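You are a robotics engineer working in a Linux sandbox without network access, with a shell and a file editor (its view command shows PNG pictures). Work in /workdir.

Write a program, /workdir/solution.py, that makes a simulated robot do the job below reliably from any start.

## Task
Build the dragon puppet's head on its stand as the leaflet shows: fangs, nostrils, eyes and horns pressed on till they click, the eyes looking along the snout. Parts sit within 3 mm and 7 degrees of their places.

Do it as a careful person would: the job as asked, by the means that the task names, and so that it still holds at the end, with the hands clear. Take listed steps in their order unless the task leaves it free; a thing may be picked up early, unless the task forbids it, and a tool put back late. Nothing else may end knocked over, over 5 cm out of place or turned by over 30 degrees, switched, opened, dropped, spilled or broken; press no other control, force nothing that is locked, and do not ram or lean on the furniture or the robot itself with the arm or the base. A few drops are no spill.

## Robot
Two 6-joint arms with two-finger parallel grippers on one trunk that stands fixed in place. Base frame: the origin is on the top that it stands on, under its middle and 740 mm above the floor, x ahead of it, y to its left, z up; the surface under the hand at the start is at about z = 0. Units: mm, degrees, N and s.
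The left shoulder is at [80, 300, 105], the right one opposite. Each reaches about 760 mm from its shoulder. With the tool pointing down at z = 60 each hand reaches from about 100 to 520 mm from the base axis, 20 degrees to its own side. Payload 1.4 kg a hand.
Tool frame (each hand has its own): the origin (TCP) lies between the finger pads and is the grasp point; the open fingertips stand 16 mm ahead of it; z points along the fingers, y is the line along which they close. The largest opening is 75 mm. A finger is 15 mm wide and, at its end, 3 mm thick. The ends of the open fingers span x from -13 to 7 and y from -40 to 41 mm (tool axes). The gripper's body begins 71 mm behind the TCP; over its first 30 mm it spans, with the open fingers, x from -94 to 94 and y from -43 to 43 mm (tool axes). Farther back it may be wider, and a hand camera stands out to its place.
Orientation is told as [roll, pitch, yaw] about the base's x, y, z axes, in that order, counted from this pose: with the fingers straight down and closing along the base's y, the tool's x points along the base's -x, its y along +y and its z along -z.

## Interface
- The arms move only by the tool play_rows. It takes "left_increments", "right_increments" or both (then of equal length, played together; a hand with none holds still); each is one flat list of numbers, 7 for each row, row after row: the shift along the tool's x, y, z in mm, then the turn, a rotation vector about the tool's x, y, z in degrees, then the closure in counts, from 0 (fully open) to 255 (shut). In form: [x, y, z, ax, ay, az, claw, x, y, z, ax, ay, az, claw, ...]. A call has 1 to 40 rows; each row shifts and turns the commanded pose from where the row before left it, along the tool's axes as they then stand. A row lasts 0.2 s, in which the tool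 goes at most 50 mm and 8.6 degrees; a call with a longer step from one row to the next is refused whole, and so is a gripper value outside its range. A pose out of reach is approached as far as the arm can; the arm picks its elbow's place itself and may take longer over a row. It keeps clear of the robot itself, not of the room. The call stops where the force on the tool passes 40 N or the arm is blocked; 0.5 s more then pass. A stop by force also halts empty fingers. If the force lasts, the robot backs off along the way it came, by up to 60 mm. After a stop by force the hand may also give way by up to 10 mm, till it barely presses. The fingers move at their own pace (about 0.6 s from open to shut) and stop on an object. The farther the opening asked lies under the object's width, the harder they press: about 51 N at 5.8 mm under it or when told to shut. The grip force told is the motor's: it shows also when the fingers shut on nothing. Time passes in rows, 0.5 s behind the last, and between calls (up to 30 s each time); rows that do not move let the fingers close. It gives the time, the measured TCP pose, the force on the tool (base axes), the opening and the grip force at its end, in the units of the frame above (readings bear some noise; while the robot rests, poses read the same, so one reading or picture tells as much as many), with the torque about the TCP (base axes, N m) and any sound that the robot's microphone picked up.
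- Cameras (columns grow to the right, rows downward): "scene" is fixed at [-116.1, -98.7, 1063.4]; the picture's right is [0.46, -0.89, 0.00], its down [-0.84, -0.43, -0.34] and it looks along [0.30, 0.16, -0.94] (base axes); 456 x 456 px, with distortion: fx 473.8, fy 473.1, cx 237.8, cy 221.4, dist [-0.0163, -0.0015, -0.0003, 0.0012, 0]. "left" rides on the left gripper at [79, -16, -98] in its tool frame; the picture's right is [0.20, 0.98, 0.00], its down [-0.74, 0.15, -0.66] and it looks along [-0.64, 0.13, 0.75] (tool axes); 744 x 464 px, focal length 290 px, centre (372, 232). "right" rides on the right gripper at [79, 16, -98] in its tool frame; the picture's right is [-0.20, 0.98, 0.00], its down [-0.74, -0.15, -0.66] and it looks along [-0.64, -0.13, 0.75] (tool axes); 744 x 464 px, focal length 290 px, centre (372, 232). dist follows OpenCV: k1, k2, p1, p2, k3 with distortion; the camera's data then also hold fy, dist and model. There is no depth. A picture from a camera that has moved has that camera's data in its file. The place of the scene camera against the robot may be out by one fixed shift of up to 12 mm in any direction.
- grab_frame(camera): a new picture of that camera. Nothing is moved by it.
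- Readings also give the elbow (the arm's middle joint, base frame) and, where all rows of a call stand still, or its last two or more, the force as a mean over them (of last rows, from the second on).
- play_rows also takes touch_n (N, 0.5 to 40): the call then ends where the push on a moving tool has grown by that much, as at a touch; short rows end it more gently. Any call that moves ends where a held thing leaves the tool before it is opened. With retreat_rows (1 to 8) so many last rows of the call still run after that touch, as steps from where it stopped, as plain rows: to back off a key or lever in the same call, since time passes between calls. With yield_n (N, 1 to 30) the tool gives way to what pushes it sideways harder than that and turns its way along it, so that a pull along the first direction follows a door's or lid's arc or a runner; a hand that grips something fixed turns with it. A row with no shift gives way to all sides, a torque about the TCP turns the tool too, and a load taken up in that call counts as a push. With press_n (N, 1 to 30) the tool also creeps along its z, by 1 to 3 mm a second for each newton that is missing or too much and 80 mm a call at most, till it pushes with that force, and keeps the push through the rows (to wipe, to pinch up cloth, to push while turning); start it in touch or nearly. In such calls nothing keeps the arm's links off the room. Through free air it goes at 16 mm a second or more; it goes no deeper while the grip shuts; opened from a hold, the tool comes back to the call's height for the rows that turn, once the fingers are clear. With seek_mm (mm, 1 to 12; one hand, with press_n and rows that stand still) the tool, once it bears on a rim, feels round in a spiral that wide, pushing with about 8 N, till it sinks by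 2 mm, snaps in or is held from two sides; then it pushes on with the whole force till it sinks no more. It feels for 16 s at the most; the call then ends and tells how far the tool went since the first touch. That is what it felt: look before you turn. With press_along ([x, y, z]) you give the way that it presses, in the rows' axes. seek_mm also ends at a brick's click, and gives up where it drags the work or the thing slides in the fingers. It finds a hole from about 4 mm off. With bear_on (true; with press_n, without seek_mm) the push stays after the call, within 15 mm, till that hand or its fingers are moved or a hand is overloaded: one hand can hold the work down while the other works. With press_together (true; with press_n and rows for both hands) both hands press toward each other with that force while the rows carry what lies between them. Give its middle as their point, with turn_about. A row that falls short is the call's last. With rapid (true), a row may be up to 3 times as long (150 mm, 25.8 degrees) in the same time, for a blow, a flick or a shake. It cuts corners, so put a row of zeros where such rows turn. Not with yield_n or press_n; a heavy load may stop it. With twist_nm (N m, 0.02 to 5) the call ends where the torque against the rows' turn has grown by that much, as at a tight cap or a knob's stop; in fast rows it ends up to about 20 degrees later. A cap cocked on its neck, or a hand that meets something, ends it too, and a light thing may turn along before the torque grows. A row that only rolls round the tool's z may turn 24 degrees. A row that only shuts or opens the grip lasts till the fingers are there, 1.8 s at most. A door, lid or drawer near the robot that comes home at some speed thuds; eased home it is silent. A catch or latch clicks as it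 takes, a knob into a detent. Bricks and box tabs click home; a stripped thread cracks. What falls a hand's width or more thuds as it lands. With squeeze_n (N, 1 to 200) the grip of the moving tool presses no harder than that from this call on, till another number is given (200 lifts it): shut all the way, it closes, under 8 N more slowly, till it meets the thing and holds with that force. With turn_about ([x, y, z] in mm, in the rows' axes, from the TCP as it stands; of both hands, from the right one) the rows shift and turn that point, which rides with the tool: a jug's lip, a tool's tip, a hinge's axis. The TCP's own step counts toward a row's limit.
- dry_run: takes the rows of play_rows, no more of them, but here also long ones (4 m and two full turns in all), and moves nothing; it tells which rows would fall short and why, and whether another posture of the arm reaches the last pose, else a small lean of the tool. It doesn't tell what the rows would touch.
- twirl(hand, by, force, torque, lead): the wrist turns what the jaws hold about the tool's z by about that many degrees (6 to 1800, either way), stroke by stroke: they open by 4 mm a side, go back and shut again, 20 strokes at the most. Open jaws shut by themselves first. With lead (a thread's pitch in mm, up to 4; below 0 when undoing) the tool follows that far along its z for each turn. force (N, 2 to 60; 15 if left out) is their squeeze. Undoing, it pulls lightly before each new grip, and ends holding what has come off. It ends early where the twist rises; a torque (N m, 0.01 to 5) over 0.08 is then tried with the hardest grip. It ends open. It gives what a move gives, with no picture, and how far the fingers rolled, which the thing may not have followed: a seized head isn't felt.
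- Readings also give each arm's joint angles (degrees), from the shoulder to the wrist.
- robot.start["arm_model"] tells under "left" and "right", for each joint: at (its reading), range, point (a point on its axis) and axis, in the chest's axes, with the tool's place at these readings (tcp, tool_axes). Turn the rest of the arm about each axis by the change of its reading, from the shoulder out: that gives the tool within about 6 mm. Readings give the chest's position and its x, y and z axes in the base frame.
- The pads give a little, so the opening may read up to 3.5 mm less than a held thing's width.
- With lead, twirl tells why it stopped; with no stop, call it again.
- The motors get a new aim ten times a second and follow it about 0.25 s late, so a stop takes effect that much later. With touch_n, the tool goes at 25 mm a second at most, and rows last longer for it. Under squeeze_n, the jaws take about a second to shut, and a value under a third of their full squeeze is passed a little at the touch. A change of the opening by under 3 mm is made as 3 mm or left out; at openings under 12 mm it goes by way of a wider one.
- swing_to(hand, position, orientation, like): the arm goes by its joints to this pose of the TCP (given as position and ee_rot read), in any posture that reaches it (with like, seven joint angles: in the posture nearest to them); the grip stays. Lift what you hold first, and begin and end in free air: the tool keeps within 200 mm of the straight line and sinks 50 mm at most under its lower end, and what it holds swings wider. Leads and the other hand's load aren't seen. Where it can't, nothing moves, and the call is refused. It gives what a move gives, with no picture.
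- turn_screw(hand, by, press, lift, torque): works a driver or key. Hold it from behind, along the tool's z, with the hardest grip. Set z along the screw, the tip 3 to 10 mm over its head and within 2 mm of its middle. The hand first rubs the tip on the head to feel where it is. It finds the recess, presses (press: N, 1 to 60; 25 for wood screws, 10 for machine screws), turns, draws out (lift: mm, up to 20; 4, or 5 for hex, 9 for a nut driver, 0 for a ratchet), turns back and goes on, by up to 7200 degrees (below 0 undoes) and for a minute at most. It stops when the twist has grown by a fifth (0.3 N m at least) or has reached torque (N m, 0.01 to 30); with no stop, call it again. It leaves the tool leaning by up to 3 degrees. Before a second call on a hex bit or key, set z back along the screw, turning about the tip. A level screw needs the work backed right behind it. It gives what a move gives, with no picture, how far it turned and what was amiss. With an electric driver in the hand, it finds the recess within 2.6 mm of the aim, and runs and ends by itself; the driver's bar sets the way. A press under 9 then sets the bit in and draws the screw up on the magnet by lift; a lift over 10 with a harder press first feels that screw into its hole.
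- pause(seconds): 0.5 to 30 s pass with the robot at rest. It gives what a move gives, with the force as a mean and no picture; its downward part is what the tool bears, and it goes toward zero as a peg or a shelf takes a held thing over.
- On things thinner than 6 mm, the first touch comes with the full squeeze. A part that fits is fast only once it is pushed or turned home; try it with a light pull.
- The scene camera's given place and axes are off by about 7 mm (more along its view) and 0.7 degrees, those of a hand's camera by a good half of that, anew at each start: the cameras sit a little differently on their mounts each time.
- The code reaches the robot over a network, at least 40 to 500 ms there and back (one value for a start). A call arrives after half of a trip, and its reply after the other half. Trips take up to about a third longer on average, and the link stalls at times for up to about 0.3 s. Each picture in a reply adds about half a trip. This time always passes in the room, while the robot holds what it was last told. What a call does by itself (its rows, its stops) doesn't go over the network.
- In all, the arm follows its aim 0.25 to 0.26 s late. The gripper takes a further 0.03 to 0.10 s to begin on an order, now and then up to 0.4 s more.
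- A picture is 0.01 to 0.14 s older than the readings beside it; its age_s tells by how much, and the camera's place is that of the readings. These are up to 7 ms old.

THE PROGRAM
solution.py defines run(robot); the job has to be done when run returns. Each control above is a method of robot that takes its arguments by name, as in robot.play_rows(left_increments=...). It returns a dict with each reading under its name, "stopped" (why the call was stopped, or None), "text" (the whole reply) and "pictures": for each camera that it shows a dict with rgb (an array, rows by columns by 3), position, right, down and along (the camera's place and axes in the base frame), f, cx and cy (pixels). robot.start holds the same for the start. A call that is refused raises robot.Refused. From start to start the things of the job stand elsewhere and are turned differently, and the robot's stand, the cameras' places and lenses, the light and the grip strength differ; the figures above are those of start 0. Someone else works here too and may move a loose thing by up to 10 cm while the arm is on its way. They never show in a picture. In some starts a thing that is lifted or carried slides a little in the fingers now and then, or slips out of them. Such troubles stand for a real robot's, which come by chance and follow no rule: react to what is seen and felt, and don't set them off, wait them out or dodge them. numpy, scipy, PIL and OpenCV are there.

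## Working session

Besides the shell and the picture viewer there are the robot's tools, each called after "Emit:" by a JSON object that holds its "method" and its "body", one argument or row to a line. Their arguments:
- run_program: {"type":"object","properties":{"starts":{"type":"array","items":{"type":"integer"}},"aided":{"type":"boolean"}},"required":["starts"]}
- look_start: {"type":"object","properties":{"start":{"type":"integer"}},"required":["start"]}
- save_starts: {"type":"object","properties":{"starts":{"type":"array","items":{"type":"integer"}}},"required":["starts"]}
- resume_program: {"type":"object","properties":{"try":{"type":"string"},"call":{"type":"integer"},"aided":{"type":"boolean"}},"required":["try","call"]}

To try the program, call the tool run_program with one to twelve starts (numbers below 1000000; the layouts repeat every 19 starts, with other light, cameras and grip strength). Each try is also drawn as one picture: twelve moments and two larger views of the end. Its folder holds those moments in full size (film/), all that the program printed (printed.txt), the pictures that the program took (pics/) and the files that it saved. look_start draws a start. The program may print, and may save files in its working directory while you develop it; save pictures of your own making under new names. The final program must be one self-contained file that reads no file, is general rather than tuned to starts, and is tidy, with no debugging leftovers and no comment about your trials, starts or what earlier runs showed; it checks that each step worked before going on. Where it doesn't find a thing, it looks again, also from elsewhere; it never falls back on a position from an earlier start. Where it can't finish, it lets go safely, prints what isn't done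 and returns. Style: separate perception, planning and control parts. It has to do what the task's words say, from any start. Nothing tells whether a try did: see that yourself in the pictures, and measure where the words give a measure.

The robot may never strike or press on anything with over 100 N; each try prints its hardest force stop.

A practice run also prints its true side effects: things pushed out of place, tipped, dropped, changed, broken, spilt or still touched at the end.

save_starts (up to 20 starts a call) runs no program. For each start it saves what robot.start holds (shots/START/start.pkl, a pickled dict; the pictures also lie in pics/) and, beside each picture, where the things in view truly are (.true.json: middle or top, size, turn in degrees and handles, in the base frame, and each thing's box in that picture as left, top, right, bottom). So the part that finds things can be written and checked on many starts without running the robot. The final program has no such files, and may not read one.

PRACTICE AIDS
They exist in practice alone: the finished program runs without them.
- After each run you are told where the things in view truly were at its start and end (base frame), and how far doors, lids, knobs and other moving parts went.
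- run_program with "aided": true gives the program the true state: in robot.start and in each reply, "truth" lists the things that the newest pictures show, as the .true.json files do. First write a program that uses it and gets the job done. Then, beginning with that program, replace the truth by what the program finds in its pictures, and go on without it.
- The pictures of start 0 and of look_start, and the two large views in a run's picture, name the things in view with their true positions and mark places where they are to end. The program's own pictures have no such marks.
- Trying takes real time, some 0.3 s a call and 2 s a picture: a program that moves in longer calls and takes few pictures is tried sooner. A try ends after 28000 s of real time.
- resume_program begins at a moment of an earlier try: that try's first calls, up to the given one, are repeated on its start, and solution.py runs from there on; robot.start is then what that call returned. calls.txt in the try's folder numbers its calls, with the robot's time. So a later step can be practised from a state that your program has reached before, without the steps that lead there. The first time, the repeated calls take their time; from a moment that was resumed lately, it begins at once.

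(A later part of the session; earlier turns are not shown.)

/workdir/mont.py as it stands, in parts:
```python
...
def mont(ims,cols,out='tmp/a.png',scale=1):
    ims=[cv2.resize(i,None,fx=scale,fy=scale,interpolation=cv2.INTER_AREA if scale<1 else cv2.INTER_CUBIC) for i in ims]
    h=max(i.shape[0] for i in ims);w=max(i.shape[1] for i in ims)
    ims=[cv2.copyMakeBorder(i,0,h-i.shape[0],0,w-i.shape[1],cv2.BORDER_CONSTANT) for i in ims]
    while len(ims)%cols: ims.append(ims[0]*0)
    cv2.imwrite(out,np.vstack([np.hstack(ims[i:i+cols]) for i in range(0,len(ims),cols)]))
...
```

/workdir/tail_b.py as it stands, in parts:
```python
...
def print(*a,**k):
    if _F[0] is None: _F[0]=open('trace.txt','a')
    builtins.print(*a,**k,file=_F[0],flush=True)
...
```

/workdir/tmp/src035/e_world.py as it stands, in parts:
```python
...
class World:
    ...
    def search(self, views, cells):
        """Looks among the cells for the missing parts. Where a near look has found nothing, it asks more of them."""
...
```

```bash
cd /workdir; cat src/i_job.py
```

```text
# ======================================================================
# Control: moves that go by what the cameras see
# ======================================================================

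def folded(heading):
    """The joint angles of an arm that is folded up and turned outward by some degrees."""
    return np.array([-heading, -15.0, 70.0, 70.0, 90.0, 0.0])


class Hands:
    """Both arms at work in the world."""

    def __init__(self, robot):
        self.rig, self.world = Rig(robot), World(robot.start)
        self.arms = self.rig.arms

    def other(self, arm):
        return self.arms[OTHER[arm.side]]

    def space(self, arm, without=()):
        return self.world.space(arm.side, self.other(arm), without)

    def tool(self, arm):
        return self.world.tool(arm).pose()

    def look(self, arm):
        return self.world.hand_view(self.rig.picture(arm.side), arm, self.other(arm))

    def load(self, arm):
        held = self.world.held[arm.side]
        return load_balls(SHAPES[held.kind], held.in_hand()) if held else NO_LOAD

    @contextlib.contextmanager
    def attempt(self, arm, tool):
        """Remembers a tool pose if what is tried at it goes wrong, so that another is chosen next."""
        try:
            yield
        except Trouble:
            self.world.mishaps[arm.side].append(tool)
            raise

    def travel(self, arm, goal, room=ROOMY):
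        for more in (0, 8, 14):
            with contextlib.suppress(OutOfReach):
                path = high_path(self.space(arm), arm.joints, goal, arm.opening, self.load(arm), room + more)
                return arm.follow(path)
        raise NoWay(f"the {arm.side} arm does not get there")

    def travel_to(self, arm, tool):
        self.travel(arm, self.world.errors[arm.side].joints_for(tool))

    def glide(self, arm, corners, within=None, step=3.0):
        """Takes the tool in straight lines through some poses. In free air it can settle within so many mm."""
        corners = [self.tool(arm)] + corners
        path = self.world.tool(arm).readings_for(np.array([
            blend(a, b, share) for a, b in zip(corners, corners[1:])
            for share in np.linspace(0, 1, int(max(gap(a, b)[0], 3 * gap(a, b)[1]) / step) + 2)[1:]]))
        if path[:, 2].min() < min(JOINT_LOW[2] - 3, arm.joints[2] - 1):
            raise OutOfReach(f"the {arm.side} arm would have to stretch too far")
        arm.glide(path, free=within is not None)
        if within:
            arm.settle(path[-1], within)

    def park(self, arm, room=ROOMY):
        """Folds an arm up, turned as far outward as there is room for."""
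        options = np.array([folded(heading) for heading in range(50, -1, -10)])
        if stretch(options, arm.joints).min() > 20:
            gaps = self.space(arm).clearance(options, arm.opening, self.load(arm))
            self.travel(arm, options[np.argmax(np.minimum(gaps, 24))], room)

    def disentangle(self):
        """Parks both arms, whichever can go first. One that finds no way edges into more room."""
        for arm in 2 * list(self.arms.values()):
            try:
                self.park(arm)
            except Trouble:
                with contextlib.suppress(Trouble):
                    arm.follow([arm.joints, way_out(self.space(arm), arm.joints, arm.opening, self.load(arm))])

    def tour(self, stops, room=ROOMY):
        """Takes a picture at each of the postures that can be got to, one arm after the other."""
        views = []
        for side, arm in self.arms.items():
            left = [joints for whose, joints in stops if whose == side]
            if left:
                self.park(self.other(arm), room)
            while left:
                with contextlib.suppress(NoWay, Blocked):
                    self.travel(arm, left.pop(int(np.argmin(stretch(np.array(left), arm.joints)))), room)
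                    views.append(self.look(arm))
        if not views:
            raise Trouble("no place to look from")
        return views

    def study(self, arm, body, count, views):
        """More views of a body, from where they tell most."""
        self.park(self.other(arm))
        postures = telling_views(self.space(arm), arm.opening, body, [], self.world.things(), count, views)
        return self.tour([(arm.side, joints) for joints in postures])

    def back_out(self, arm, opening, squeeze=200):
        """Opens the fingers and draws them back."""
        self.world.held[arm.side] = None
        try:
            arm.grip(opening, squeeze)
        except Blocked:
            arm.grip(opening)
        arm.friction.doubt(0.5)
        self.glide(arm, [self.tool(arm) @ pose(None, -STANDOFF * Z)])

    def let_go(self, arm, spare=np.inf):
        """Relaxes an arm and opens its fingers, by spare at most. A plate tips easily, so it is let go gently."""
        held = self.world.held[arm.side]
        arm.relax(arm.joints)
        if held.kind in PLATES:
            arm.grip(0, 2)
        self.back_out(arm, min(held.grip.openings, held.grip.widths + spare), 2 if held.kind in PLATES else 200)

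    def close_on(self, arm, body, start, grip, views, squeeze=200):
        """Grips a part as if its pose were start, looking again on the way there. Gives its pose in the hand."""
        world, as_if = self.world, inverse(body.pose()) @ start

        def tool_at(back):
            part = shifted(body.pose() @ as_if, max(world.settling(body), -0.5) * Z)
            return part @ grip.tools @ pose(None, -back * Z)

        arm.grip(grip.openings)
        backs = STANDOFF + np.arange(0, 50, 8)
        postures = world.errors[arm.side].joints_for(np.array([tool_at(back) for back in backs]))
        room = np.minimum(self.space(arm).clearance(postures, arm.opening), 10)
        best = np.argmax(np.where(reachable(postures, 1), room, -np.inf))
        self.travel(arm, postures[best])
        try:
            for stages, within in (((backs[best], 12), 1.0), ((12, 0), 0.5), ((0,), 0.4)):
                views = views + [self.look(arm)]
                found = world.fit(views, [body])
                if not body.seat and gone(found, views[-1], body):
                    raise Trouble(f"the {body.kind} is no longer there")
                if len(stages) > 1 or gap(self.tool(arm), tool_at(0))[0] > 0.7:
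                    self.glide(arm, [tool_at(back) for back in stages], within)
            in_hand = inverse(self.tool(arm)) @ body.pose() @ as_if
            arm.grip(0, squeeze)
            if not arm.holds(grip.widths):
                raise Trouble(f"the {body.kind} is not in the grip")
        except Trouble:
            self.back_out(arm, grip.openings)
            raise
        return in_hand

    def take_hold(self, arm, body, start, grip, views):
        self.world.take(arm.side, body, Held(body.kind, self.close_on(arm, body, start, grip, views), grip))

    def set_down(self, arm, goal):
        """Puts the held part on the mat or the table."""
        world, held = self.world, self.world.held[arm.side]

        def tool_at(height):
            return shifted(goal, height * Z) @ inverse(held.in_hand())

        self.travel_to(arm, tool_at(20))
        world.fit([self.look(arm)], [])
        self.glide(arm, [tool_at(5)], 1.0)
        self.glide(arm, [tool_at(-2.5)], step=1.5)
        world.loose.append(loose_body(held.kind, fallen(held.kind, self.tool(arm) @ held.in_hand())))
        self.let_go(arm)

    def nudge(self, body, side, tool, shift):
        """Sweeps a part along with shut fingers."""
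        arm, on_part = self.arms[side], inverse(body.pose()) @ tool
        self.park(self.other(arm))
        arm.grip(0)
        self.travel_to(arm, shifted(tool, STANDOFF * Z))
        body.frame = Frame(body.pose(), Unknown([0.01] * 3 + [2.0] * 3))
        try:
            for height in (8, 0):
                self.world.fit([self.look(arm)], [body])
                self.glide(arm, [shifted(body.pose() @ on_part, height * Z)], 0.6)
            self.glide(arm, [shifted(body.pose() @ on_part, shift)], step=1.5)
            body.frame = loose_body(body.kind, shifted(body.pose(), 0.9 * shift)).frame
        finally:
            self.glide(arm, [shifted(self.tool(arm), STANDOFF * Z)])

    def observe(self, helper, part, anchors, views, onward):
        """Takes the free hand's camera to where it tells most about the part in the other hand.

        That hand has to stay free to go on to the tool pose onward.
        """
        world, arm, space = self.world, self.other(helper), self.space(helper)
        later = ToolFrame(world.errors[arm.side], world.errors[arm.side].joints_for(onward), 0.0)
        space = Space(space.errors, space.bodies + arm_bodies(later, arm.opening))
        around = world.things() + arm_bodies(world.tool(arm), arm.opening) + [part]
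        for joints in telling_views(space, helper.opening, part, anchors, around, 4, views, 28):
            with contextlib.suppress(NoWay):
                self.travel(helper, joints)
                if arm.may_go(later.joints):
                    return
        if not arm.may_go(later.joints):
            raise OutOfReach(f"the {arm.side} arm cannot go on")

    def hand_over(self, arm, goal, grip):
        """Holds a part out for the other hand, which takes it in the given grip."""
        world, taker = self.world, self.other(arm)
        self.travel_to(arm, goal @ inverse(world.held[arm.side].in_hand()))
        views = [self.look(arm)]
        part = views[0].loads[0]
        self.observe(taker, part, [], views, self.tool(arm))
        views.append(self.look(taker))
        world.find_load(arm.side, views, [])
        self.take_hold(taker, part, part.pose(), grip, views)
        self.let_go(arm)

    @contextlib.contextmanager
    def pushing(self, arm, point, way, to_go=0.0):
        """Gives a function that sets how hard the arm pushes at a point along a way, and tells how far that has gone.

        Afterwards the arm is at ease, about to_go farther along the way than it was. It does not go back by much
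        more than the push has strained it, as it would pull on a part that has slid in the fingers.
        """
        start = self.tool(arm)
        on_tool = apply(inverse(start), point)
        at_ease = self.world.tool(arm).readings_for(shifted(start, to_go * way)[None])[0]

        def push(force):
            chain = self.world.tool(arm).chain()
            arm.push(arm.joints, pushing_aims(chain, apply(self.tool(arm), on_tool), force * way))
            return (apply(self.tool(arm), on_tool) - point) @ way

        try:
            yield push
        finally:
            arm.relax(arm.joints)
            arm.relax(arm.joints + (at_ease - arm.joints) / max(1, *arm.short_of(at_ease) / [2.0, 0.8]))

    @contextlib.contextmanager
    def bearing_on(self, arm, base, spots, way, force):
        """Pushes on one of some spots of a base with shut fingers. Spots and way are told in its axes."""
        way = base.pose()[:3, :3] @ way
        tool, spot = plan_poke(self.space(arm), apply(base.pose(), spots), way, force)
        with self.attempt(arm, tool):
            tool, spot = inverse(base.pose()) @ tool, apply(inverse(base.pose()), spot)
            arm.grip(0)
            self.travel_to(arm, shifted(base.pose() @ tool, -STANDOFF * way))
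            self.world.fit([self.look(arm)], [base])
            try:
                self.glide(arm, [shifted(base.pose() @ tool, -4 * way)], 1.0)
                self.glide(arm, [shifted(base.pose() @ tool, 2 * way)], step=2)
                with self.pushing(arm, apply(base.pose(), spot), way) as push:
                    push(force)
                    yield
            finally:
                self.glide(arm, [shifted(self.tool(arm), -STANDOFF * way)])


class Fitting:
    """The putting of a held part into its seat. Its goal is one of the poses in which it is at home there."""

    def __init__(self, hands, arm, seat, goal):
        self.hands, self.world, self.arm, self.seat = hands, hands.world, arm, seat
        self.helper, self.base, self.held = hands.other(arm), hands.world.base(seat), hands.world.held[arm.side]
        self.symmetry, self.views = inverse(goal) @ self.place(), []

    def place(self):
        return self.world.seat_pose(self.seat)

    def tool_at(self, height, aside=0 * Z):
        return self.place() @ pose(None, height * Z + aside) @ inverse(self.held.in_hand() @ self.symmetry)

    def offset(self):
        """The part's pose as told from its seat."""
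        return inverse(self.place()) @ self.hands.tool(self.arm) @ self.held.in_hand() @ self.symmetry

    def height(self):
        return self.offset()[2, 3]

    def clicked(self):
        return self.hands.rig.clicked

    def engaged(self):
        """Whether the part is so far in that it stays when it is let go."""
        is_in = -3.5 < self.height() < min(self.seat.depth - 1.5, 8) and norm(self.offset()[:2, 3]) < 3.5
        return is_in or self.clicked()

    def look(self, *arms):
        views = [self.hands.look(arm) for arm in arms]
        for view in views:
            view.focus = self.world.focus_on(self.seat)
        return views

    def approach(self):
        """Brings the part over its seat, and the other hand's camera to where it sees both."""
        hands, world = self.hands, self.world
        hands.travel_to(self.arm, self.tool_at(self.seat.depth + APPROACH))
        self.views = self.look(self.arm)
        world.fit(self.views, [self.base], WIDE_SEARCH, loads=False)
        for _ in range(3):
            hands.observe(self.helper, self.views[0].loads[0], [self.base], self.views, self.tool_at(-5))
            self.views += self.look(self.helper)
            if world.find_load(self.arm.side, self.views, [self.base])[-1] > 0.12:
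                return

    def align(self):
        """Brings the part just over its seat, watched by both hands' cameras."""
        if self.height() < self.seat.depth + HOVER:
            self.withdraw()
        for _ in range(4):
            self.hands.glide(self.arm, [self.tool_at(self.seat.depth + HOVER)], 0.45)
            self.world.fit(self.views + self.look(self.arm, self.helper), [self.base], (4, 2.5, 2))
            if norm(self.offset()[:2, 3]) < 0.7 and norm(turn_vector(self.offset())) < 1.2:
                break

    def has_room(self):
        """Whether the hand can go down with the part, as that now lies in it."""
        joints = self.world.errors[self.arm.side].joints_for(self.tool_at(2.0))
        return reachable(joints, -1) and self.hands.space(self.arm).clearance(joints, self.arm.opening)[0] > -1.5

    def wiggle(self, height):
        """Rubs the part round about on what it has caught on."""
        turns = np.linspace(0, 4, 33)
        spiral = (1 + 0.8 * turns[:, None]) * (turns_about(Z, 360 * turns) @ X)
        self.hands.glide(self.arm, [self.tool_at(height, aside) for aside in [*spiral, 0 * Z]])

    def lower(self):
        """Lowers the part into its seat as far as it goes with a light push."""
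< truncated lines 326-368 >
...      for _ in range(3):
            if self.height() > 1.2:
                self.wiggle(self.height() - 5)
                self.measure()

    def turn_true(self):
        """Spins an eye on its peg till it looks along the snout, or sets a plate upright in its slot."""
        for _ in range(3):
            if abs(turn_vector(self.offset())[0 if self.seat.kind in PLATES else 2]) > 1.5:
                self.hands.glide(self.arm, [self.tool_at(self.height())], step=2)

    def press(self):
        """Presses the part home, harder and harder, while the other hand keeps the head from tipping or keeps away.

        A part that twice bears the hardest push without a sound was home before.
        """
        hands, clicks, spots = self.hands, self.seat.clicks, self.world.holding_spots(self.seat)
        with contextlib.ExitStack() as stack:
            if clicks and len(spots):
                stack.enter_context(hands.bearing_on(self.helper, self.base, spots, -Z, HOLD_DOWN))
            else:
                with contextlib.suppress(NoWay):
                    hands.park(self.helper)
            point, to_go = apply(hands.tool(self.arm) @ self.held.in_hand(), self.held.pivot), max(self.height(), 0)
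            push = stack.enter_context(hands.pushing(self.arm, point, -self.place()[:3, 2], min(to_go, 4.0)))
            for force in (7, 12, 17, 22, 27, 31, 34) if clicks else (5, 8) if len(spots) else (6, 10, 14, 18):
                sunk = push(force) - to_go
                if self.clicked() or sunk > (3 + 0.7 * force if clicks else 0.25 * force):
                    return
            self.world.silent_presses += 1
            hands.rig.clicked = clicks and self.world.silent_presses > 1 and to_go < 3


# ======================================================================
# The job
# ======================================================================

# After so many seconds the robot stops trying.
PATIENCE = 8000.0


class Builder(Hands):
    """Puts the head together, step by step."""

    def sweep(self, cells, distances, times, most, obstacles=()):
        """Views that show each of the cells several times."""
        for arm in self.arms.values():
            self.park(arm, 22)
        spaces = {side: self.space(arm) for side, arm in self.arms.items()}
        return self.tour(covering_views(spaces, cells.reshape(-1, 3), distances, times, most, 26, obstacles), 22)

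    def comb(self, cells, distances, times, most):
        """Looks for the missing parts among the cells that a function gives for a spacing."""
        world = self.world
        world.search(self.sweep(world.open_cells(cells(25)), distances, times, most, world.things()), cells(4))

    def survey(self):
        world = self.world
        try:
            world.place_mat([world.scene_view(self.rig.robot.start["pictures"]["scene"])])
        except Trouble:
            for arm in self.arms.values():
                self.travel(arm, folded(0))
            world.place_mat([world.scene_view(self.rig.picture("scene")), *map(self.look, self.arms.values())])
        world.take_in(self.sweep(world.cells(-250, 190, -540, 541, 35), (230, 330), 4, 22))
        if world.missing():
            self.comb(world.on_table, (190, 300), 3, 24)

    def seek(self, kind):
        """Looks for a kind where a part was last seen or lost, and then on the head, the table and the stand's foot."""
        world = self.world
        while world.trails and not world.lying(kind):
            self.comb(functools.partial(world.round_about, world.trails.pop()), (170, 260), 4, 7)
        for distances in ((190, 300), (160, 240), (220, 330)):
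            if world.built and not world.lying(kind):
                self.comb(functools.partial(world.over_stand, 200.0), (140, 220), 4, 6)
            if not world.lying(kind):
                self.comb(world.on_table, distances, 3, 28)
            if world.built and not world.lying(kind):
                self.comb(functools.partial(world.over_stand, 24.0), (140, 220), 4, 6)
            if not world.lying(kind):
                world.mirages.clear()
        if not world.lying(kind):
            raise NotFound(f"no {kind} is in sight")

    def inspect(self, arm, body):
        """Looks at a loose part from near by. Gives the part as found anew, and the views."""
        views = []
        for count, least in ((3, 0.16), (2, 0.23), (2, 0.3)):
            views += self.study(arm, body, count, views)
            body = self.world.review(body, views, least)
            if body.sure and body.merit > 0.33:
                break
        return body, views

    def fetch(self, seat):
        """Picks up a part for a seat."""
        world = self.world
        self.seek(seat.kind)
        cost, side, body = min(((*CarryPlanner(world, seat, body).outlook(), body) for body in world.lying(seat.kind)),
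                               key=lambda option: option[0])
        body, views = self.inspect(self.arms[side], body)
        if body.kind != seat.kind:
            return
        planner = CarryPlanner(world, seat, body)
        try:
            carry = planner.plan()
        except NoGrip:
            return self.nudge(body, *planner.plan_nudge())
        arm = self.arms[carry.side]
        body.frame = loose_body(body.kind, body.pose(), 5.0, 3.0).frame
        self.park(self.other(arm))
        with self.attempt(arm, carry.start @ carry.grip.tools):
            self.take_hold(arm, body, carry.start, carry.grip, views)
        world.held[arm.side].carry = carry
        self.glide(arm, [shifted(self.tool(arm), 22 * Z)])
        arm.friction.doubt(0.5)

    def deliver(self, arm, seat):
        """Takes the held part to its seat, or to where it can be gripped better."""
        world, held = self.world, self.world.held[arm.side]
        before = held.in_hand()
        world.find_load(arm.side, [self.look(arm)], [])
        if not held.carry or (np.array(gap(before, held.in_hand())) > 4).any():
            meant, held.carry = held.carry, CarryPlanner(world, seat, side=arm.side).plan()
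            if meant and meant.to != held.carry.to:
                world.mishaps[arm.side].append(meant.goal @ meant.grip.tools)
        carry, held.carry, held.tries = held.carry, None, held.tries + 1
        self.park(self.other(arm))
        with self.attempt(arm, carry.goal @ inverse(held.in_hand())):
            if carry.to == "ground":
                return self.set_down(arm, carry.goal)
            if carry.to == "hand":
                return self.hand_over(arm, carry.goal, carry.onward)
            fitting, self.rig.clicked = Fitting(self, arm, seat, carry.goal), False
            fitting.approach()
            fitting.insert()
        self.finish(fitting, leverage(world.tool(arm).chain(), fitting.place()) < 0.55)

    def regrip(self, body):
        """Takes hold of a part that sits on its seat, to set it right and press it home."""
        world, seat, self.rig.clicked = self.world, body.seat, body.home
        if body.kind == "eye" and not body.home:
            self.check_gaze(body, [])
        carry = CarryPlanner(world, seat, body).plan_press()
        arm = self.arms[carry.side]
        body.frame = loose_body(body.kind, carry.start, 1.0, 1.5).frame
        self.park(self.other(arm))
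        try:
            with self.attempt(arm, carry.start @ carry.grip.tools):
                self.take_hold(arm, body, carry.start, carry.grip, [])
        except Trouble:
            self.verify(arm, body)
            raise
        self.finish(Fitting(self, arm, seat, carry.goal), True)

    def finish(self, fitting, suited):
        """Presses a part home if it needs that and the grip is suited, lets go of it and looks how it sits."""
        world, seat, arm = self.world, fitting.seat, fitting.arm
        try:
            if fitting.height() > 8:
                fitting.lower()
            if seat.kind in ("eye",) + PLATES and fitting.engaged():
                fitting.turn_true()
            if seat.kind == "pin":
                fitting.work_in()
            elif suited and fitting.engaged() and (not fitting.clicked() if seat.clicks else fitting.height() > 1.8):
                world.mishaps[arm.side].append(self.tool(arm))
                fitting.press()
        except OutOfReach:
            self.park(fitting.helper)
        finally:
            body = world.set_on(seat)
            try:
                self.let_go(arm, 8.0 if seat.clicks else np.inf)
            finally:
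                body.home = fitting.clicked()
        if not world.check(body, [self.look(arm), self.look(fitting.helper)]) and not body.home:
            self.verify(arm, body)

    def nearer_arm(self, body):
        return min(self.arms.values(), key=lambda arm: norm(arm_base(arm.side) - body.centre()))

    def check_gaze(self, eye, views):
        """Finds which way an eye on the head looks, with more views till its iris shows."""
        for arm in [self.nearer_arm(eye), self.other(self.nearer_arm(eye))] * 2:
            if views and self.world.find_gaze(eye, views):
                return
            views = views + self.study(arm, eye, 2, views)

    def verify(self, arm, body):
        """Looks closely at a part on the head. If it is not there, it is wanted again."""
        views = []
        for _ in range(2):
            body.frame = self.world.seated(body.seat, 1.0, 1.0)
            views += self.study(arm, body, 2, views)
            if self.world.check(body, views):
                return
        self.world.forget(body)

    def bed_down(self, end):
        """Pushes on the front end of the head (1) or its rear end (-1), to get that down on its post."""
        top = self.world.bases()[-1]
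        for arm in (self.nearer_arm(top), self.other(self.nearer_arm(top))):
            with contextlib.suppress(NoWay):
                self.park(self.other(arm))
                with self.bearing_on(arm, top, HOLDS[top.kind, -end], -Z, HOLD_DOWN):
                    return

    def relocate(self):
        """Finds the stand anew, and pushes the head down on it while one of its ends shows raised."""
        for _ in range(3):
            self.world.refit_stand(self.sweep(self.world.over_stand(60.0, 25), (190, 280), 3, 6))
            if not self.world.raised_end():
                return
            self.comes_off(self.bed_down, self.world.raised_end())

    def advance(self, seat):
        """Does the next thing that a seat needs."""
        self.notice_losses()
        holders = [arm for arm in self.arms.values() if self.world.held[arm.side]]
        if holders:
            return self.deliver(holders[0], seat)
        if self.world.head_astray():
            self.relocate()
        if self.world.on_seat(seat):
            self.regrip(self.world.on_seat(seat))
        else:
            self.fetch(seat)

    def notice_losses(self):
        for side, arm in self.arms.items():
            held = self.world.held[side]
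            if held and not arm.holds(held.grip.widths):
                self.world.lose(side, self.tool(arm)[:3, 3])
                arm.grip(held.grip.openings)

    def comes_off(self, step, *arguments):
        """Runs a step and tells whether it came off. Arms that have jammed each other are sorted out."""
        try:
            step(*arguments)
        except NotFound:
            raise
        except Trouble as trouble:
            print(f"Trying anew: {trouble}.")
            if isinstance(trouble, (NoWay, OutOfReach)):
                self.disentangle()
            return False
        return True

    def mount(self, seat):
        self.world.mishaps.clear()
        self.world.silent_presses = 0
        for _ in range(24):
            if self.rig.time > PATIENCE:
                raise Trouble("the job takes too long")
            self.comes_off(self.advance, seat)
            if self.world.done(seat):
                return
        raise Trouble(f"the {seat.kind} is not in place")

    def straighten(self, skull):
        """Pinches the snout lightly where it ought to be, which swings the skull into line with the jaw."""
        goal = self.world.seat_pose(skull.seat)
        side, grip = plan_pinch(self.world, skull, goal)
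        arm = self.arms[side]
        self.park(self.other(arm))
        with self.attempt(arm, goal @ grip.tools):
            self.close_on(arm, skull, goal, grip, [], 6)
            self.back_out(arm, grip.openings, 6)
        self.world.mishaps[side].append(goal @ grip.tools)

    def view_head(self):
        return self.sweep(np.array([body.centre() for body in self.world.built]), (150, 230), 3, 6)

    def review_head(self):
        """Looks at the head from all round, and closely at parts that may have left their places."""
        world, views = self.world, self.view_head()
        world.fit(views, world.bases())
        if world.head_astray() or world.raised_end():
            self.relocate()
            views = self.view_head()
        skull = next(body for body in world.built if body.kind == "skull")
        for allowed in (1.7, 1.9, 2.1):
            if abs(world.find_swing(skull, views)) < allowed:
                break
            self.comes_off(self.straighten, skull)
            views = self.view_head()
        for body in world.doubtful(views):
            if not (world.check(body, views) and body.home):
                self.verify(self.nearer_arm(body), body)
        for eye in [body for body in world.built if body.kind == "eye"]:
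            self.check_gaze(eye, views)
        if world.raised_end():
            raise Trouble("the head does not sit down on the stand")

    def leave(self):
        """Puts down what the hands still hold and takes them clear of the work."""
        for arm in self.arms.values():
            held = self.world.held[arm.side]
            for _ in range(3):
                with contextlib.suppress(Trouble):
                    self.notice_losses()
                    if self.world.held[arm.side]:
                        seat = next(seat for seat in SEATS if seat.kind == held.kind)
                        self.set_down(arm, CarryPlanner(self.world, seat, side=arm.side).plan_release().goal)
                    self.park(arm)
                    break
        self.disentangle()

    def undone(self):
        return [seat for seat in SEATS if not self.world.done(seat)]

    def build(self):
        self.survey()
        for _ in range(4):
            for seat in self.undone():
                self.mount(seat)
            if self.comes_off(self.review_head) and not self.undone():
                return
        raise Trouble("the head does not pass the last look")


def run(robot):
    builder = Builder(robot)
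    try:
        builder.build()
        print("The head is built.")
    except Trouble as trouble:
        undone = ", ".join(seat.kind for seat in builder.undone()) or "the last check"
        print(f"Giving up: {trouble}. Not done: {undone}.")
    builder.leave()
```

View /workdir/runs/035_start1008/film.png

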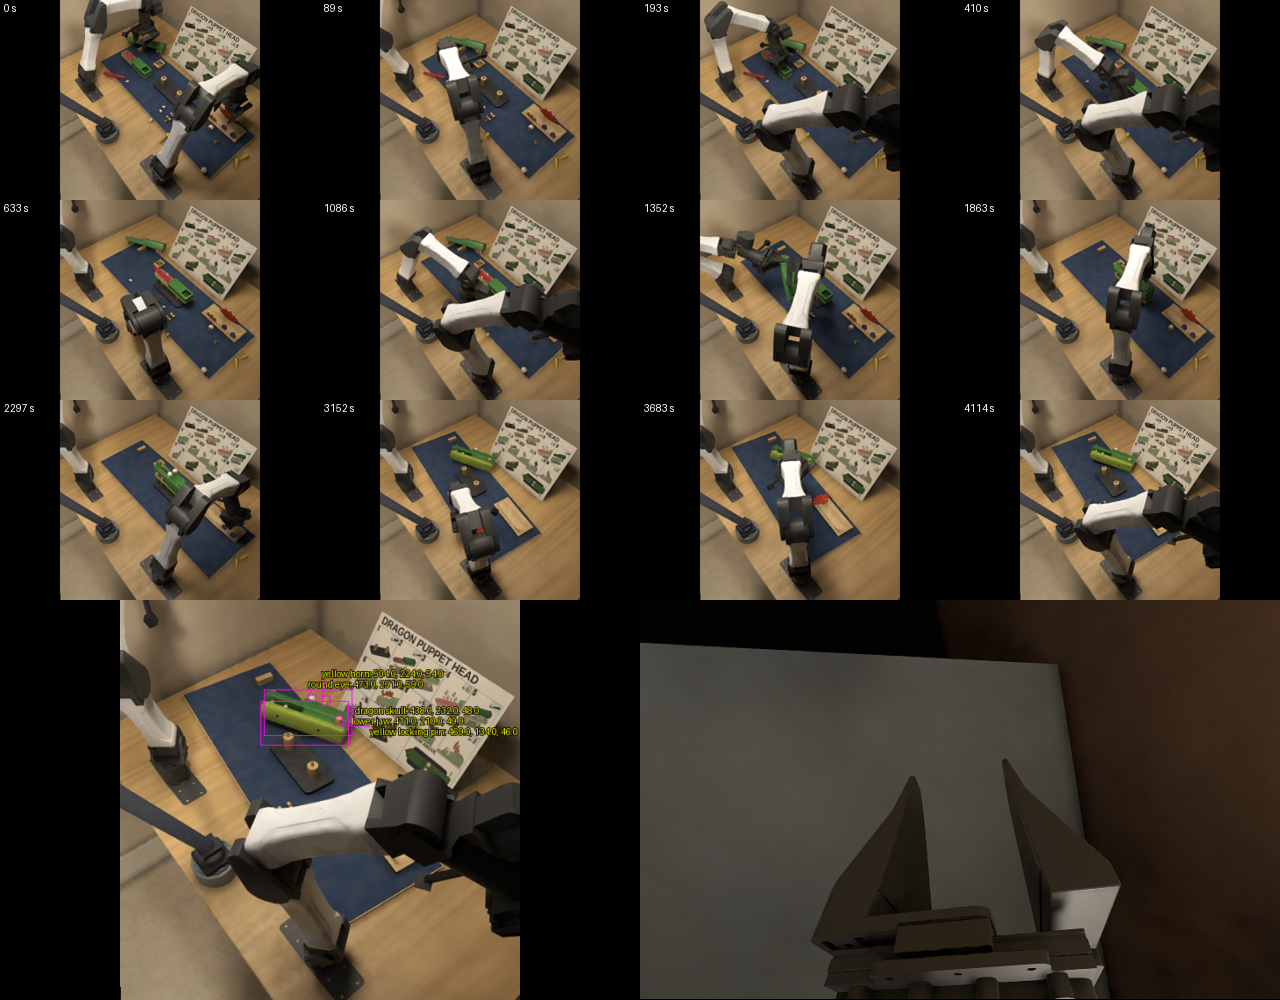

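```bash
cd /workdir; cat src/h_control.py; sed -n 320,372p src/i_job.py
```

```text
# ======================================================================
# Control
# ======================================================================

STICTION = np.array([0.07, 0.13, 0.13, 0.1, 0.1, 0.1])


class Rig:
    """The robot, with the newest readings of both arms. clicked tells whether the part in work has clicked on."""

    def __init__(self, robot):
        self.robot, self.clicked, self.time = robot, False, robot.start["t"]
        self.arms = {side: Arm(self, side, robot.start) for side in SIDES}

    def ask(self, control, **arguments):
        try:
            return getattr(self.robot, control)(**arguments)
        except self.robot.Refused as refusal:
            raise Trouble(f"{control} was refused: {refusal}") from refusal

    def call(self, control, **arguments):
        reply = self.ask(control, **arguments)
        for arm in self.arms.values():
            arm.read(reply)
        self.time, heard = reply["t"], str(reply.get("heard"))
        self.clicked = (self.clicked or "snap" in heard) and "pop" not in heard
        return reply

    def picture(self, camera):
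        return self.ask("grab_frame", camera=camera)["pictures"][camera]


class Friction:
    """How far each joint stays behind its aim: by a droop and, against the way that it moves, by stiction."""

    def __init__(self):
        self.state = np.c_[np.zeros(6), STICTION]
        self.covariance = np.tile(np.diag([0.6, 0.04]) ** 2, (6, 1, 1))

    def lag(self, ways):
        return self.state[:, 0] + ways * self.state[:, 1]

    def doubt(self, spread):
        self.covariance += np.diag([spread, 0.01]) ** 2

    def learn(self, ways, lags):
        rows = np.c_[np.abs(ways), ways]
        spread = (self.covariance * rows[:, None]).sum(-1)
        gain = spread / ((rows * spread).sum(1) + (STICTION * 0.8) ** 2)[:, None]
        self.state += gain * (lags - self.lag(ways))[:, None]
        self.state = np.clip(self.state, [-2.5, 0.02], [2.5, 0.8])
        self.covariance -= gain[:, :, None] * spread[:, None]


def ways_of(steps, least):
    return np.sign(steps) * (np.abs(steps) > least)


class Arm:
    """One arm, driven by its joint angles. aim is where the motors were last told to go."""

    def __init__(self, rig, side, start):
        self.rig, self.side = rig, side
        self.turned_at, self.headings, self.claw = read_joints(start, side), np.zeros(6), 0.0
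        self.idle_forces = collections.deque([5.0] * 3, 41)
        self.read(start)
        self.start_afresh()

    def start_afresh(self):
        self.aim, self.friction = self.joints.copy(), Friction()

    def read(self, reply):
        self.opening, self.force = reply[self.side + "_opening"], np.array(reply[self.side + "_contact_force"])
        self.joints = read_joints(reply, self.side)
        step = self.joints - self.turned_at
        moved = np.abs(step) > 0.07
        self.headings = np.where(moved, np.clip(self.headings + step / 0.12, -1, 1), self.headings)
        self.turned_at = np.where(moved, self.joints, self.turned_at)

    def strain(self):
        """By how much (N) the force on the tool passes what the joints' friction explains."""
        return norm(self.force) - 2.8 - 1.5 * np.median(self.idle_forces)

    def short_of(self, joints):
        """How far (mm, degrees) the tool is from where other joint angles would put it."""
        return np.array(gap(*forward(self.side, np.array([self.joints, joints]))[0]))

    def increments(self, aims):
        """The argument with the rows that take the arm's aim through some more."""
        tools = forward(self.side, np.vstack([self.aim, aims]))[0]
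        steps = np.linalg.inv(tools[:-1]) @ tools[1:]
        rows = np.c_[steps[:, :3, 3], turn_vector(steps), np.full(len(steps), self.claw)]
        return {self.side + "_increments": rows.ravel().tolist()}

    def may_go(self, joints):
        """Whether the robot would let the arm go straight to a posture."""
        return "fall short" not in self.rig.ask("dry_run", **self.increments(joints + self.friction.lag(0.0)))["text"]

    def play(self, aims, rest=0, **options):
        """Sends one row for each aim, then rows at rest. A stop leaves the aim about where the arm is."""
        aims = np.vstack([aims] + [aims[-1]] * rest)
        aims = np.clip(aims, JOINT_LOW - [0, 0, 12, 0, 6, 0], JOINT_HIGH + [0, 0, 0, 0, 6, 0])
        for first in range(0, len(aims), 40):
            sent = np.vstack([self.aim, aims[first:first + 40]])
            reply = self.rig.call("play_rows", **self.increments(sent[1:]), **options)
            self.aim = sent[-1]
            if reply["stopped"]:
                for arm in self.rig.arms.values():
                    if arm is self or arm.side in reply["stopped"]:
                        arm.start_afresh()
                raise Blocked(f"the {self.side} arm was stopped: {reply['stopped']}")
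            if "out of reach" in reply["text"]:
                self.cut_short(sent, reply["text"])
                raise OutOfReach(f"a pose is out of the {self.side} arm's reach")

    def cut_short(self, sent, text):
        """Finds the aim anew after a row has fallen short. If the arm pushes, the aim still lies beyond it."""
        told = re.search(r"out of reach.*?row (\d+).*?short by ([\d.]+) mm", text)
        if not told or self.strain() < 0:
            return self.start_afresh()
        before, meant = row = sent[int(told[1]) - 1:][:2]
        self.aim = meant + (before - meant) * min(float(told[2]) / (gap(*forward(self.side, row)[0])[0] + 1e-6), 1)

    def paced(self, start, end, step, easing=0.0):
        """Aims from start to end, at most step (mm) apart and closer near the ends."""
        fine = between(start, end, 2.0)
        tools = forward(self.side, fine)[0]
        relative = np.linalg.inv(tools[:-1]) @ tools[1:]
        length = np.max([norm(relative[:, :3, 3]), norm(turn_vector(relative)) * 5.5,
                         stretch(fine[:-1], fine[1:]) * 0.6], 0) + 1e-9
        along = np.cumsum(length) - length / 2
        pace = np.minimum(step, 4 + easing * np.minimum(along, along[-1] - along)) if easing else step
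        clock = np.r_[0, np.cumsum(length / pace)]
        shares = np.interp(np.linspace(0, clock[-1], math.ceil(clock[-1]) + 1)[1:], clock, np.linspace(0, 1, len(fine)))
        return start + (end - start) * shares[:, None]

    def arrive(self, path, ways, doubt):
        """Ends a move through free air: learns how the joints lag, or backs off if the arm has met something."""
        self.idle_forces.append(norm(self.force))
        if self.strain() > (1.5 if self.short_of(path[-1])[0] > 3.5 else 5.0):
            trail = np.vstack([between(a, b, 6.0) for a, b in zip(path, path[1:])])
            back = trail[max(np.argmin(stretch(trail, self.joints)) - 4, 0)]
            self.play(self.paced(self.aim, back + self.friction.lag(0.0), 10.0), rest=2)
            raise Blocked(f"the {self.side} arm has met something")
        self.friction.doubt(doubt)
        if self.strain() < 0:
            self.friction.learn(ways, self.aim - self.joints)
            # Short rows that the robot cuts to keep clear of itself go untold, and leave the true aim behind.
            if (self.short_of(self.aim) > [10.5, 1.6]).any():
                self.start_afresh()

    def follow(self, path, step=42.0):
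        """Goes along the corners of a path of the joints and comes to rest."""
        ways = ways_of(np.diff(path, axis=0), 0.4)
        corners = [self.aim] + [joints + self.friction.lag(way) for joints, way in zip(path[1:], ways)]
        self.play(np.vstack([self.paced(a, b, step, 0.7) for a, b in zip(corners, corners[1:])]), rest=2)
        self.headings = np.where(ways[-1] != 0, ways[-1], self.headings)
        self.arrive(path, ways[-1], 0.3)

    def glide(self, path, free=True):
        """Goes through closely spaced postures, making up for friction. Unless it is free, it may touch things."""
        start = anchor = self.joints
        ways, aims = np.zeros(6), []
        for joints in path:
            moving = np.abs(joints - anchor) > 0.03
            ways, anchor = np.where(moving, np.sign(joints - anchor), ways), np.where(moving, joints, anchor)
            aims.append(joints + self.friction.lag(ways))
        self.play(np.vstack([self.paced(self.aim, aims[0], 10.0), *aims[1:]]), rest=3)
        if free:
            self.arrive([start, *path], ways, 0.04 + 0.002 * stretch(start, path[-1]))

    def settle(self, joints, within):
        """Corrects till the tool is within so many mm of where these joints put it."""
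        for _ in range(3):
            now, goal = forward(self.side, np.array([self.joints, joints]))[0]
            there = norm((goal - now)[:3, 3] * [1, 1, 0.5]) < within and gap(now, goal)[1] < 0.3 + within
            if there or self.strain() > 0:
                return
            self.glide(between(self.joints, joints, 3.0)[1:])
        if self.strain() < 0 and (self.short_of(joints) > [4.5, 2.0]).any():
            self.start_afresh()
            raise OutOfReach(f"the {self.side} arm is held back")

    def push(self, joints, beyond):
        """Aims beyond a posture, so that the soft joints push. The rows are long enough for a cut to be told."""
        self.play(self.paced(self.aim, joints + beyond + self.friction.lag(np.tanh(beyond / 0.3)), 11.0), rest=2)

    def relax(self, joints):
        self.push(joints, np.zeros(6))

    def holds(self, width):
        return max(width - 4.5, 1.0) < self.opening < width + 2.0

    def grip(self, opening, squeeze=200):
        self.claw = float(np.clip(255 * (1 - opening / FULL_OPENING), 0, 255))
        self.play(self.aim[None], rest=2, squeeze_n=squeeze)
        turns = np.linspace(0, 4, 33)
        spiral = (1 + 0.8 * turns[:, None]) * (turns_about(Z, 360 * turns) @ X)
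        self.hands.glide(self.arm, [self.tool_at(height, aside) for aside in [*spiral, 0 * Z]])

    def lower(self):
        """Lowers the part into its seat as far as it goes with a light push."""
        caught_at = np.inf
        while True:
            before = min(self.height(), self.seat.depth)
            aim = before - 6 if before > 7.5 else -2
            self.hands.glide(self.arm, [self.tool_at(aim)], step=2)
            if self.height() > max(before - 2, 3.2):
                if self.height() > caught_at - 2:
                    return
                caught_at = self.height()
                self.wiggle(caught_at - 5)
            elif aim == -2:
                return

    def withdraw(self):
        self.hands.glide(self.arm, [self.tool_at(self.seat.depth + APPROACH, self.offset()[:3, 3] * [1, 1, 0])])

    def measure(self):
        """Looks how far the part has got, and searches for it between the fingers if it does not show well."""
        self.views = self.look(self.arm, self.helper)
        found = self.world.fit(self.views, [self.base], (4, 2.5, 2))
        if not self.engaged() or agreement([o for o in found if o.body in o.view.loads]) < 0.15:
            self.world.find_load(self.arm.side, self.views, [self.base])

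    def insert(self):
        """Gets the part onto its pegs or into its hole, looking after each try how far it has got."""
        try:
            for _ in range(3):
                if self.height() > self.seat.depth - 1.5 or norm(self.offset()[:2, 3]) > 3.5:
                    self.align()
                if not self.has_room():
                    raise Trouble(f"there is no room for the hand with the {self.seat.kind}")
                self.lower()
                self.measure()
                if self.engaged():
                    return
            raise Trouble(f"the {self.seat.kind} does not go in")
        except Trouble:
            self.withdraw()
            raise

    def work_in(self):
        """Gets a pin's tip into the last of its holes. A hard push from the side would shift the stand."""
        for _ in range(3):
            if self.height() > 1.2:
                self.wiggle(self.height() - 5)
                self.measure()
```

```bash
cd /workdir; wc -l runs/035_start1008/calls.txt runs/035_start1012/calls.txt; head -5 runs/035_start1008/calls.txt | cut -c1-300; ls runs/035_start1008 runs/035_start1008/film; ls runs/035_start1008/pics | wc -l; ls runs/035_start1008/pics | tail -4; grep -n -i "stop" runs/035_start1008/calls.txt | cut -c1-250 | head
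```

```text
 1656 runs/035_start1008/calls.txt
 1908 runs/035_start1012/calls.txt
 3564 total
1 5.4 s play_rows
2 10.1 s play_rows
3 14.5 s play_rows
4 14.7 s grab_frame
5 18.1 s play_rows
runs/035_start1008:
calls.txt
film
film.png
pics
printed.txt
solution.py

runs/035_start1008/film:
00_0s.png
01_89s.png
02_193s.png
03_410s.png
04_633s.png
05_1086s.png
06_1352s.png
07_1863s.png
08_2297s.png
09_3152s.png
10_3683s.png
11_4114s.png
1110
994_right.json
994_right.png
997_right.json
997_right.png
```

```bash
cd /workdir; cat mont.py; awk '$2>2297 && $2<3300 && /grab/' runs/035_start1008/calls.txt | awk '{printf "%s:%s ", $1,$2}'; echo; cat runs/035_start1008/pics/994_right.json | head -c 900
```

```text
import sys,pickle,cv2,numpy as np
def mont(ims,cols,out='tmp/a.png',scale=1):
    ims=[cv2.resize(i,None,fx=scale,fy=scale,interpolation=cv2.INTER_AREA if scale<1 else cv2.INTER_CUBIC) for i in ims]
    h=max(i.shape[0] for i in ims);w=max(i.shape[1] for i in ims)
    ims=[cv2.copyMakeBorder(i,0,h-i.shape[0],0,w-i.shape[1],cv2.BORDER_CONSTANT) for i in ims]
    while len(ims)%cols: ims.append(ims[0]*0)
    cv2.imwrite(out,np.vstack([np.hstack(ims[i:i+cols]) for i in range(0,len(ims),cols)]))
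def up(rgb,g=1.0,label=None):
    im=np.ascontiguousarray(rgb[::-1,::-1,::-1])
    if g!=1: im=(255*(im/255.)**g).astype(np.uint8)
    if label is not None: cv2.putText(im,str(label),(5,25),0,0.8,(255,255,255),2)
    return im
def scat(x,y,c=None,title='',w=250,h=170,ylim=None):
    im=np.full((h,w,3),255,np.uint8); x=np.array(x,float);y=np.array(y,float)
    x0,x1=x.min()-1e-6,x.max()+1e-6; y0,y1=ylim or (y.min()-1e-6,y.max()+1e-6)
    for i in range(len(x)):
        cv2.circle(im,(int(10+(w-20)*(x[i]-x0)/(x1-x0)),int(h-18-(h-36)*(y[i]-y0)/(y1-y0))),2,(0,0,200) if c is not None and c[i]>0 else (200,0,0),-1)
    cv2.putText(im,f'{title} y {y0:.2f}..{y1:.2f}',(3,12),0,.4,(0,0,0));cv2.putText(im,f'{x0:.2f}..{x1:.2f}',(80,h-4),0,.4,(0,0,0));cv2.rectangle(im,(0,0),(w-1,h-1),(0,0,0))
    return im
1001:2303.1 1005:2309.0 1010:2316.9 1013:2327.4 1016:2333.8 1021:2342.2 1022:2342.5 1027:2357.3 1028:2357.6 1033:2365.7 1034:2365.9 1037:2379.3 1039:2385.2 1042:2396.4 1046:2408.2 1049:2414.1 1054:2421.8 1059:2429.8 1062:2440.9 1065:2450.1 1070:2458.2 1071:2458.5 1074:2463.2 1075:2463.6 1080:2471.5 1081:2471.8 1085:2490.0 1087:2498.6 1089:2507.3 1092:2520.5 1095:2525.3 1099:2531.2 1106:2542.2 1109:2554.1 1116:2573.9 1119:2585.5 1121:2591.2 1125:2604.3 1129:2610.9 1133:2616.7 1136:2621.6 1139:2634.2 1142:2643.9 1146:2651.3 1147:2651.6 1149:2654.7 1150:2655.1 1161:2681.0 1162:2681.3 1164:2689.8 1166:2695.9 1168:2704.2 1171:2713.6 1174:2719.5 1177:2725.2 1182:2733.3 1185:2744.7 1188:2751.5 1193:2760.1 1194:2760.3 1196:2762.4 1197:2762.7 1199:2765.8 1200:2766.2 1204:2772.8 1205:2773.1 1209:2793.3 1212:2798.3 1217:2806.2 1230:2828.9 1231:2829.2 1234:2845.2 1236:2853.1 1238:2862.0 1242:2876.1 1245:2881.7 1249:2887.7 1256:2898.7 1263:2922.1 1265:2926.8 1270:2951.4 1272:2955.6 1275:2967.4 1278:2982.7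 1280:2986.1 1282:2989.5 1284:2993.4 1286:3001.1 1288:3004.8 1290:3010.6 1292:3015.5 1294:3020.6 1296:3024.2 1298:3029.5 1300:3036.6 1303:3045.8 1305:3050.4 1307:3054.3 1309:3058.2 1311:3061.4 1313:3065.3 1315:3072.0 1317:3078.9 1319:3082.6 1321:3086.2 1323:3090.8 1325:3094.9 1327:3098.3 1329:3101.8 1331:3107.1 1334:3119.5 1336:3126.6 1338:3132.2 1340:3139.7 1343:3152.1 1347:3158.9 1350:3163.2 1357:3174.6 1359:3183.2 1362:3188.3 1366:3202.6 1368:3209.2 1373:3216.8 1383:3232.5 1386:3247.3 1389:3253.6 1393:3261.0 1394:3261.4 1399:3268.2 1400:3268.5 1405:3275.3 1406:3275.7 1409:3280.5 1410:3280.8 1415:3288.6 1416:3288.9 
{"position": [389.6, -274.9, 159.2], "right": [0.913, -0.3911, -0.1163], "down": [-0.377, -0.9176, 0.1258], "along": [-0.1559, -0.071, -0.9852], "f": 289.6, "cx": 372.0, "cy": 232.0, "age_s": 0.027}
```

```bash
cd /workdir; cat > pm.py <<'E'
"""pm.py RUN lo hi [scale] [cols]: montage of an unaided run's pictures"""
import sys,glob,re,cv2,numpy as np,json
from mont import mont
run,lo,hi=sys.argv[1],int(sys.argv[2]),int(sys.argv[3])
scale=float(sys.argv[4]) if len(sys.argv)>4 else 0.36
cols=int(sys.argv[5]) if len(sys.argv)>5 else 5
fs=sorted(glob.glob(f'runs/{run}/pics/*.png'),key=lambda f:int(re.search(r'pics/(\d+)',f)[1]))
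ims=[]
for f in fs:
    n=int(re.search(r'pics/(\d+)',f)[1])
    if lo<=n<=hi:
        im=cv2.imread(f); 
        if 'scene' not in f: im=np.ascontiguousarray(im[::-1,::-1])
        im=(255*(im/255.)**0.75).astype(np.uint8)
        cv2.putText(im,f.split('/')[-1][:-4],(5,45),0,1.4,(255,255,255),3)
        ims.append(im)
print(len(ims))
mont(ims,cols,scale=scale)
E
python3 pm.py 035_start1008 1182 1272
```

```text
32
```

View /workdir/tmp/a.png

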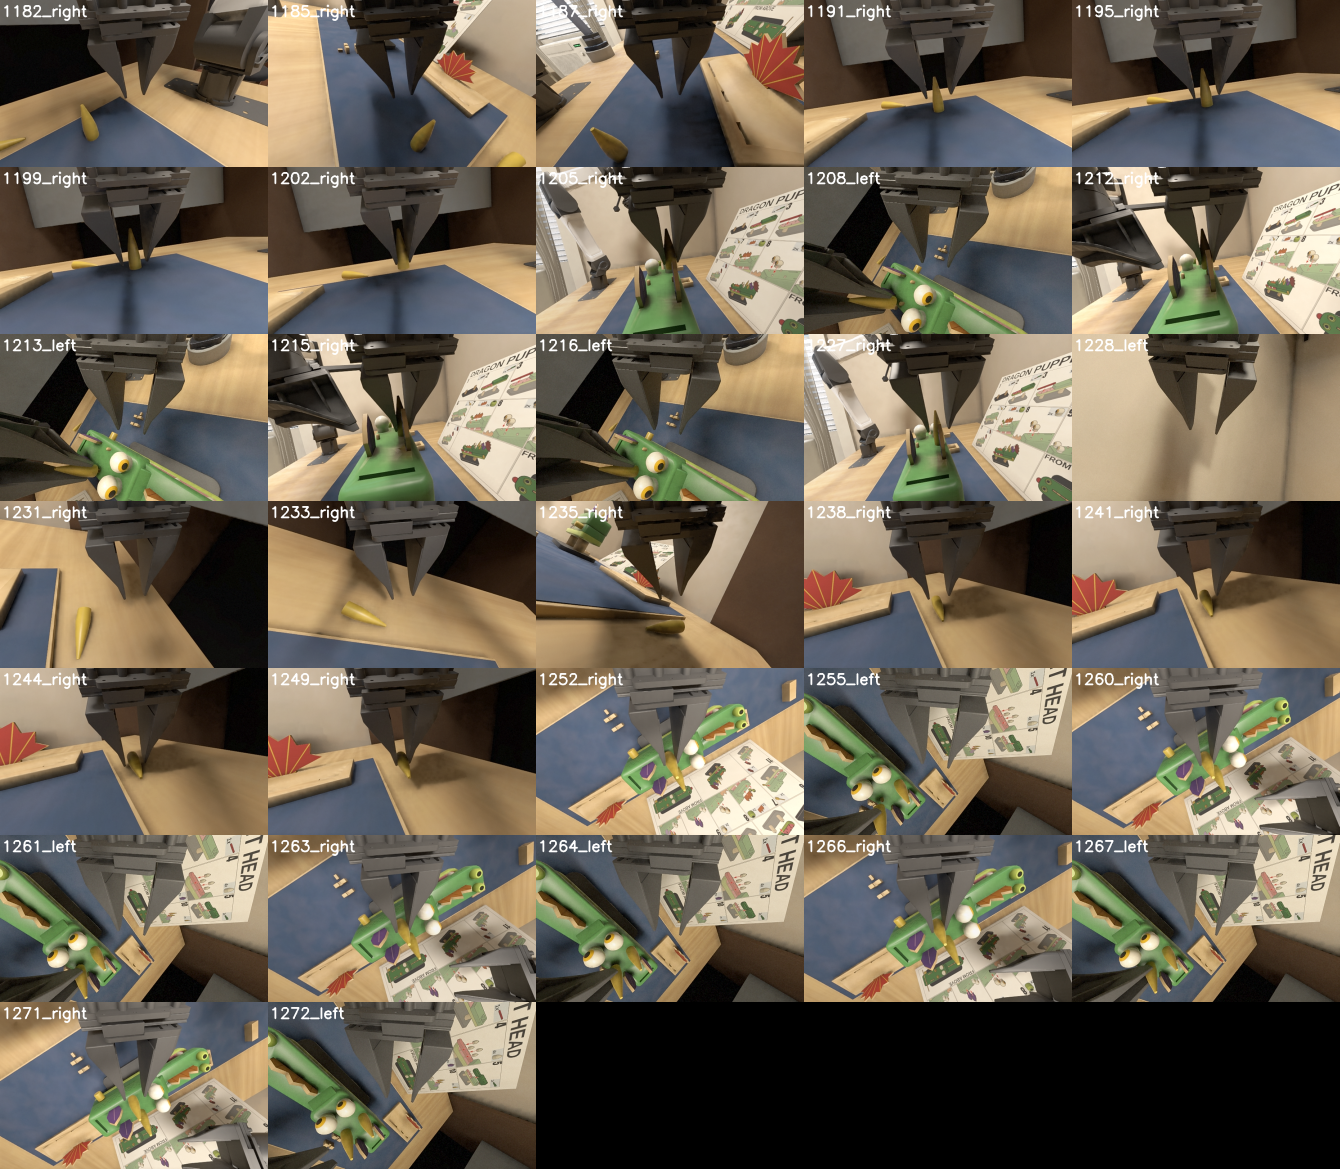

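```bash
cd /workdir; python3 pm.py 035_start1008 1273 1345
```

```text
17
```

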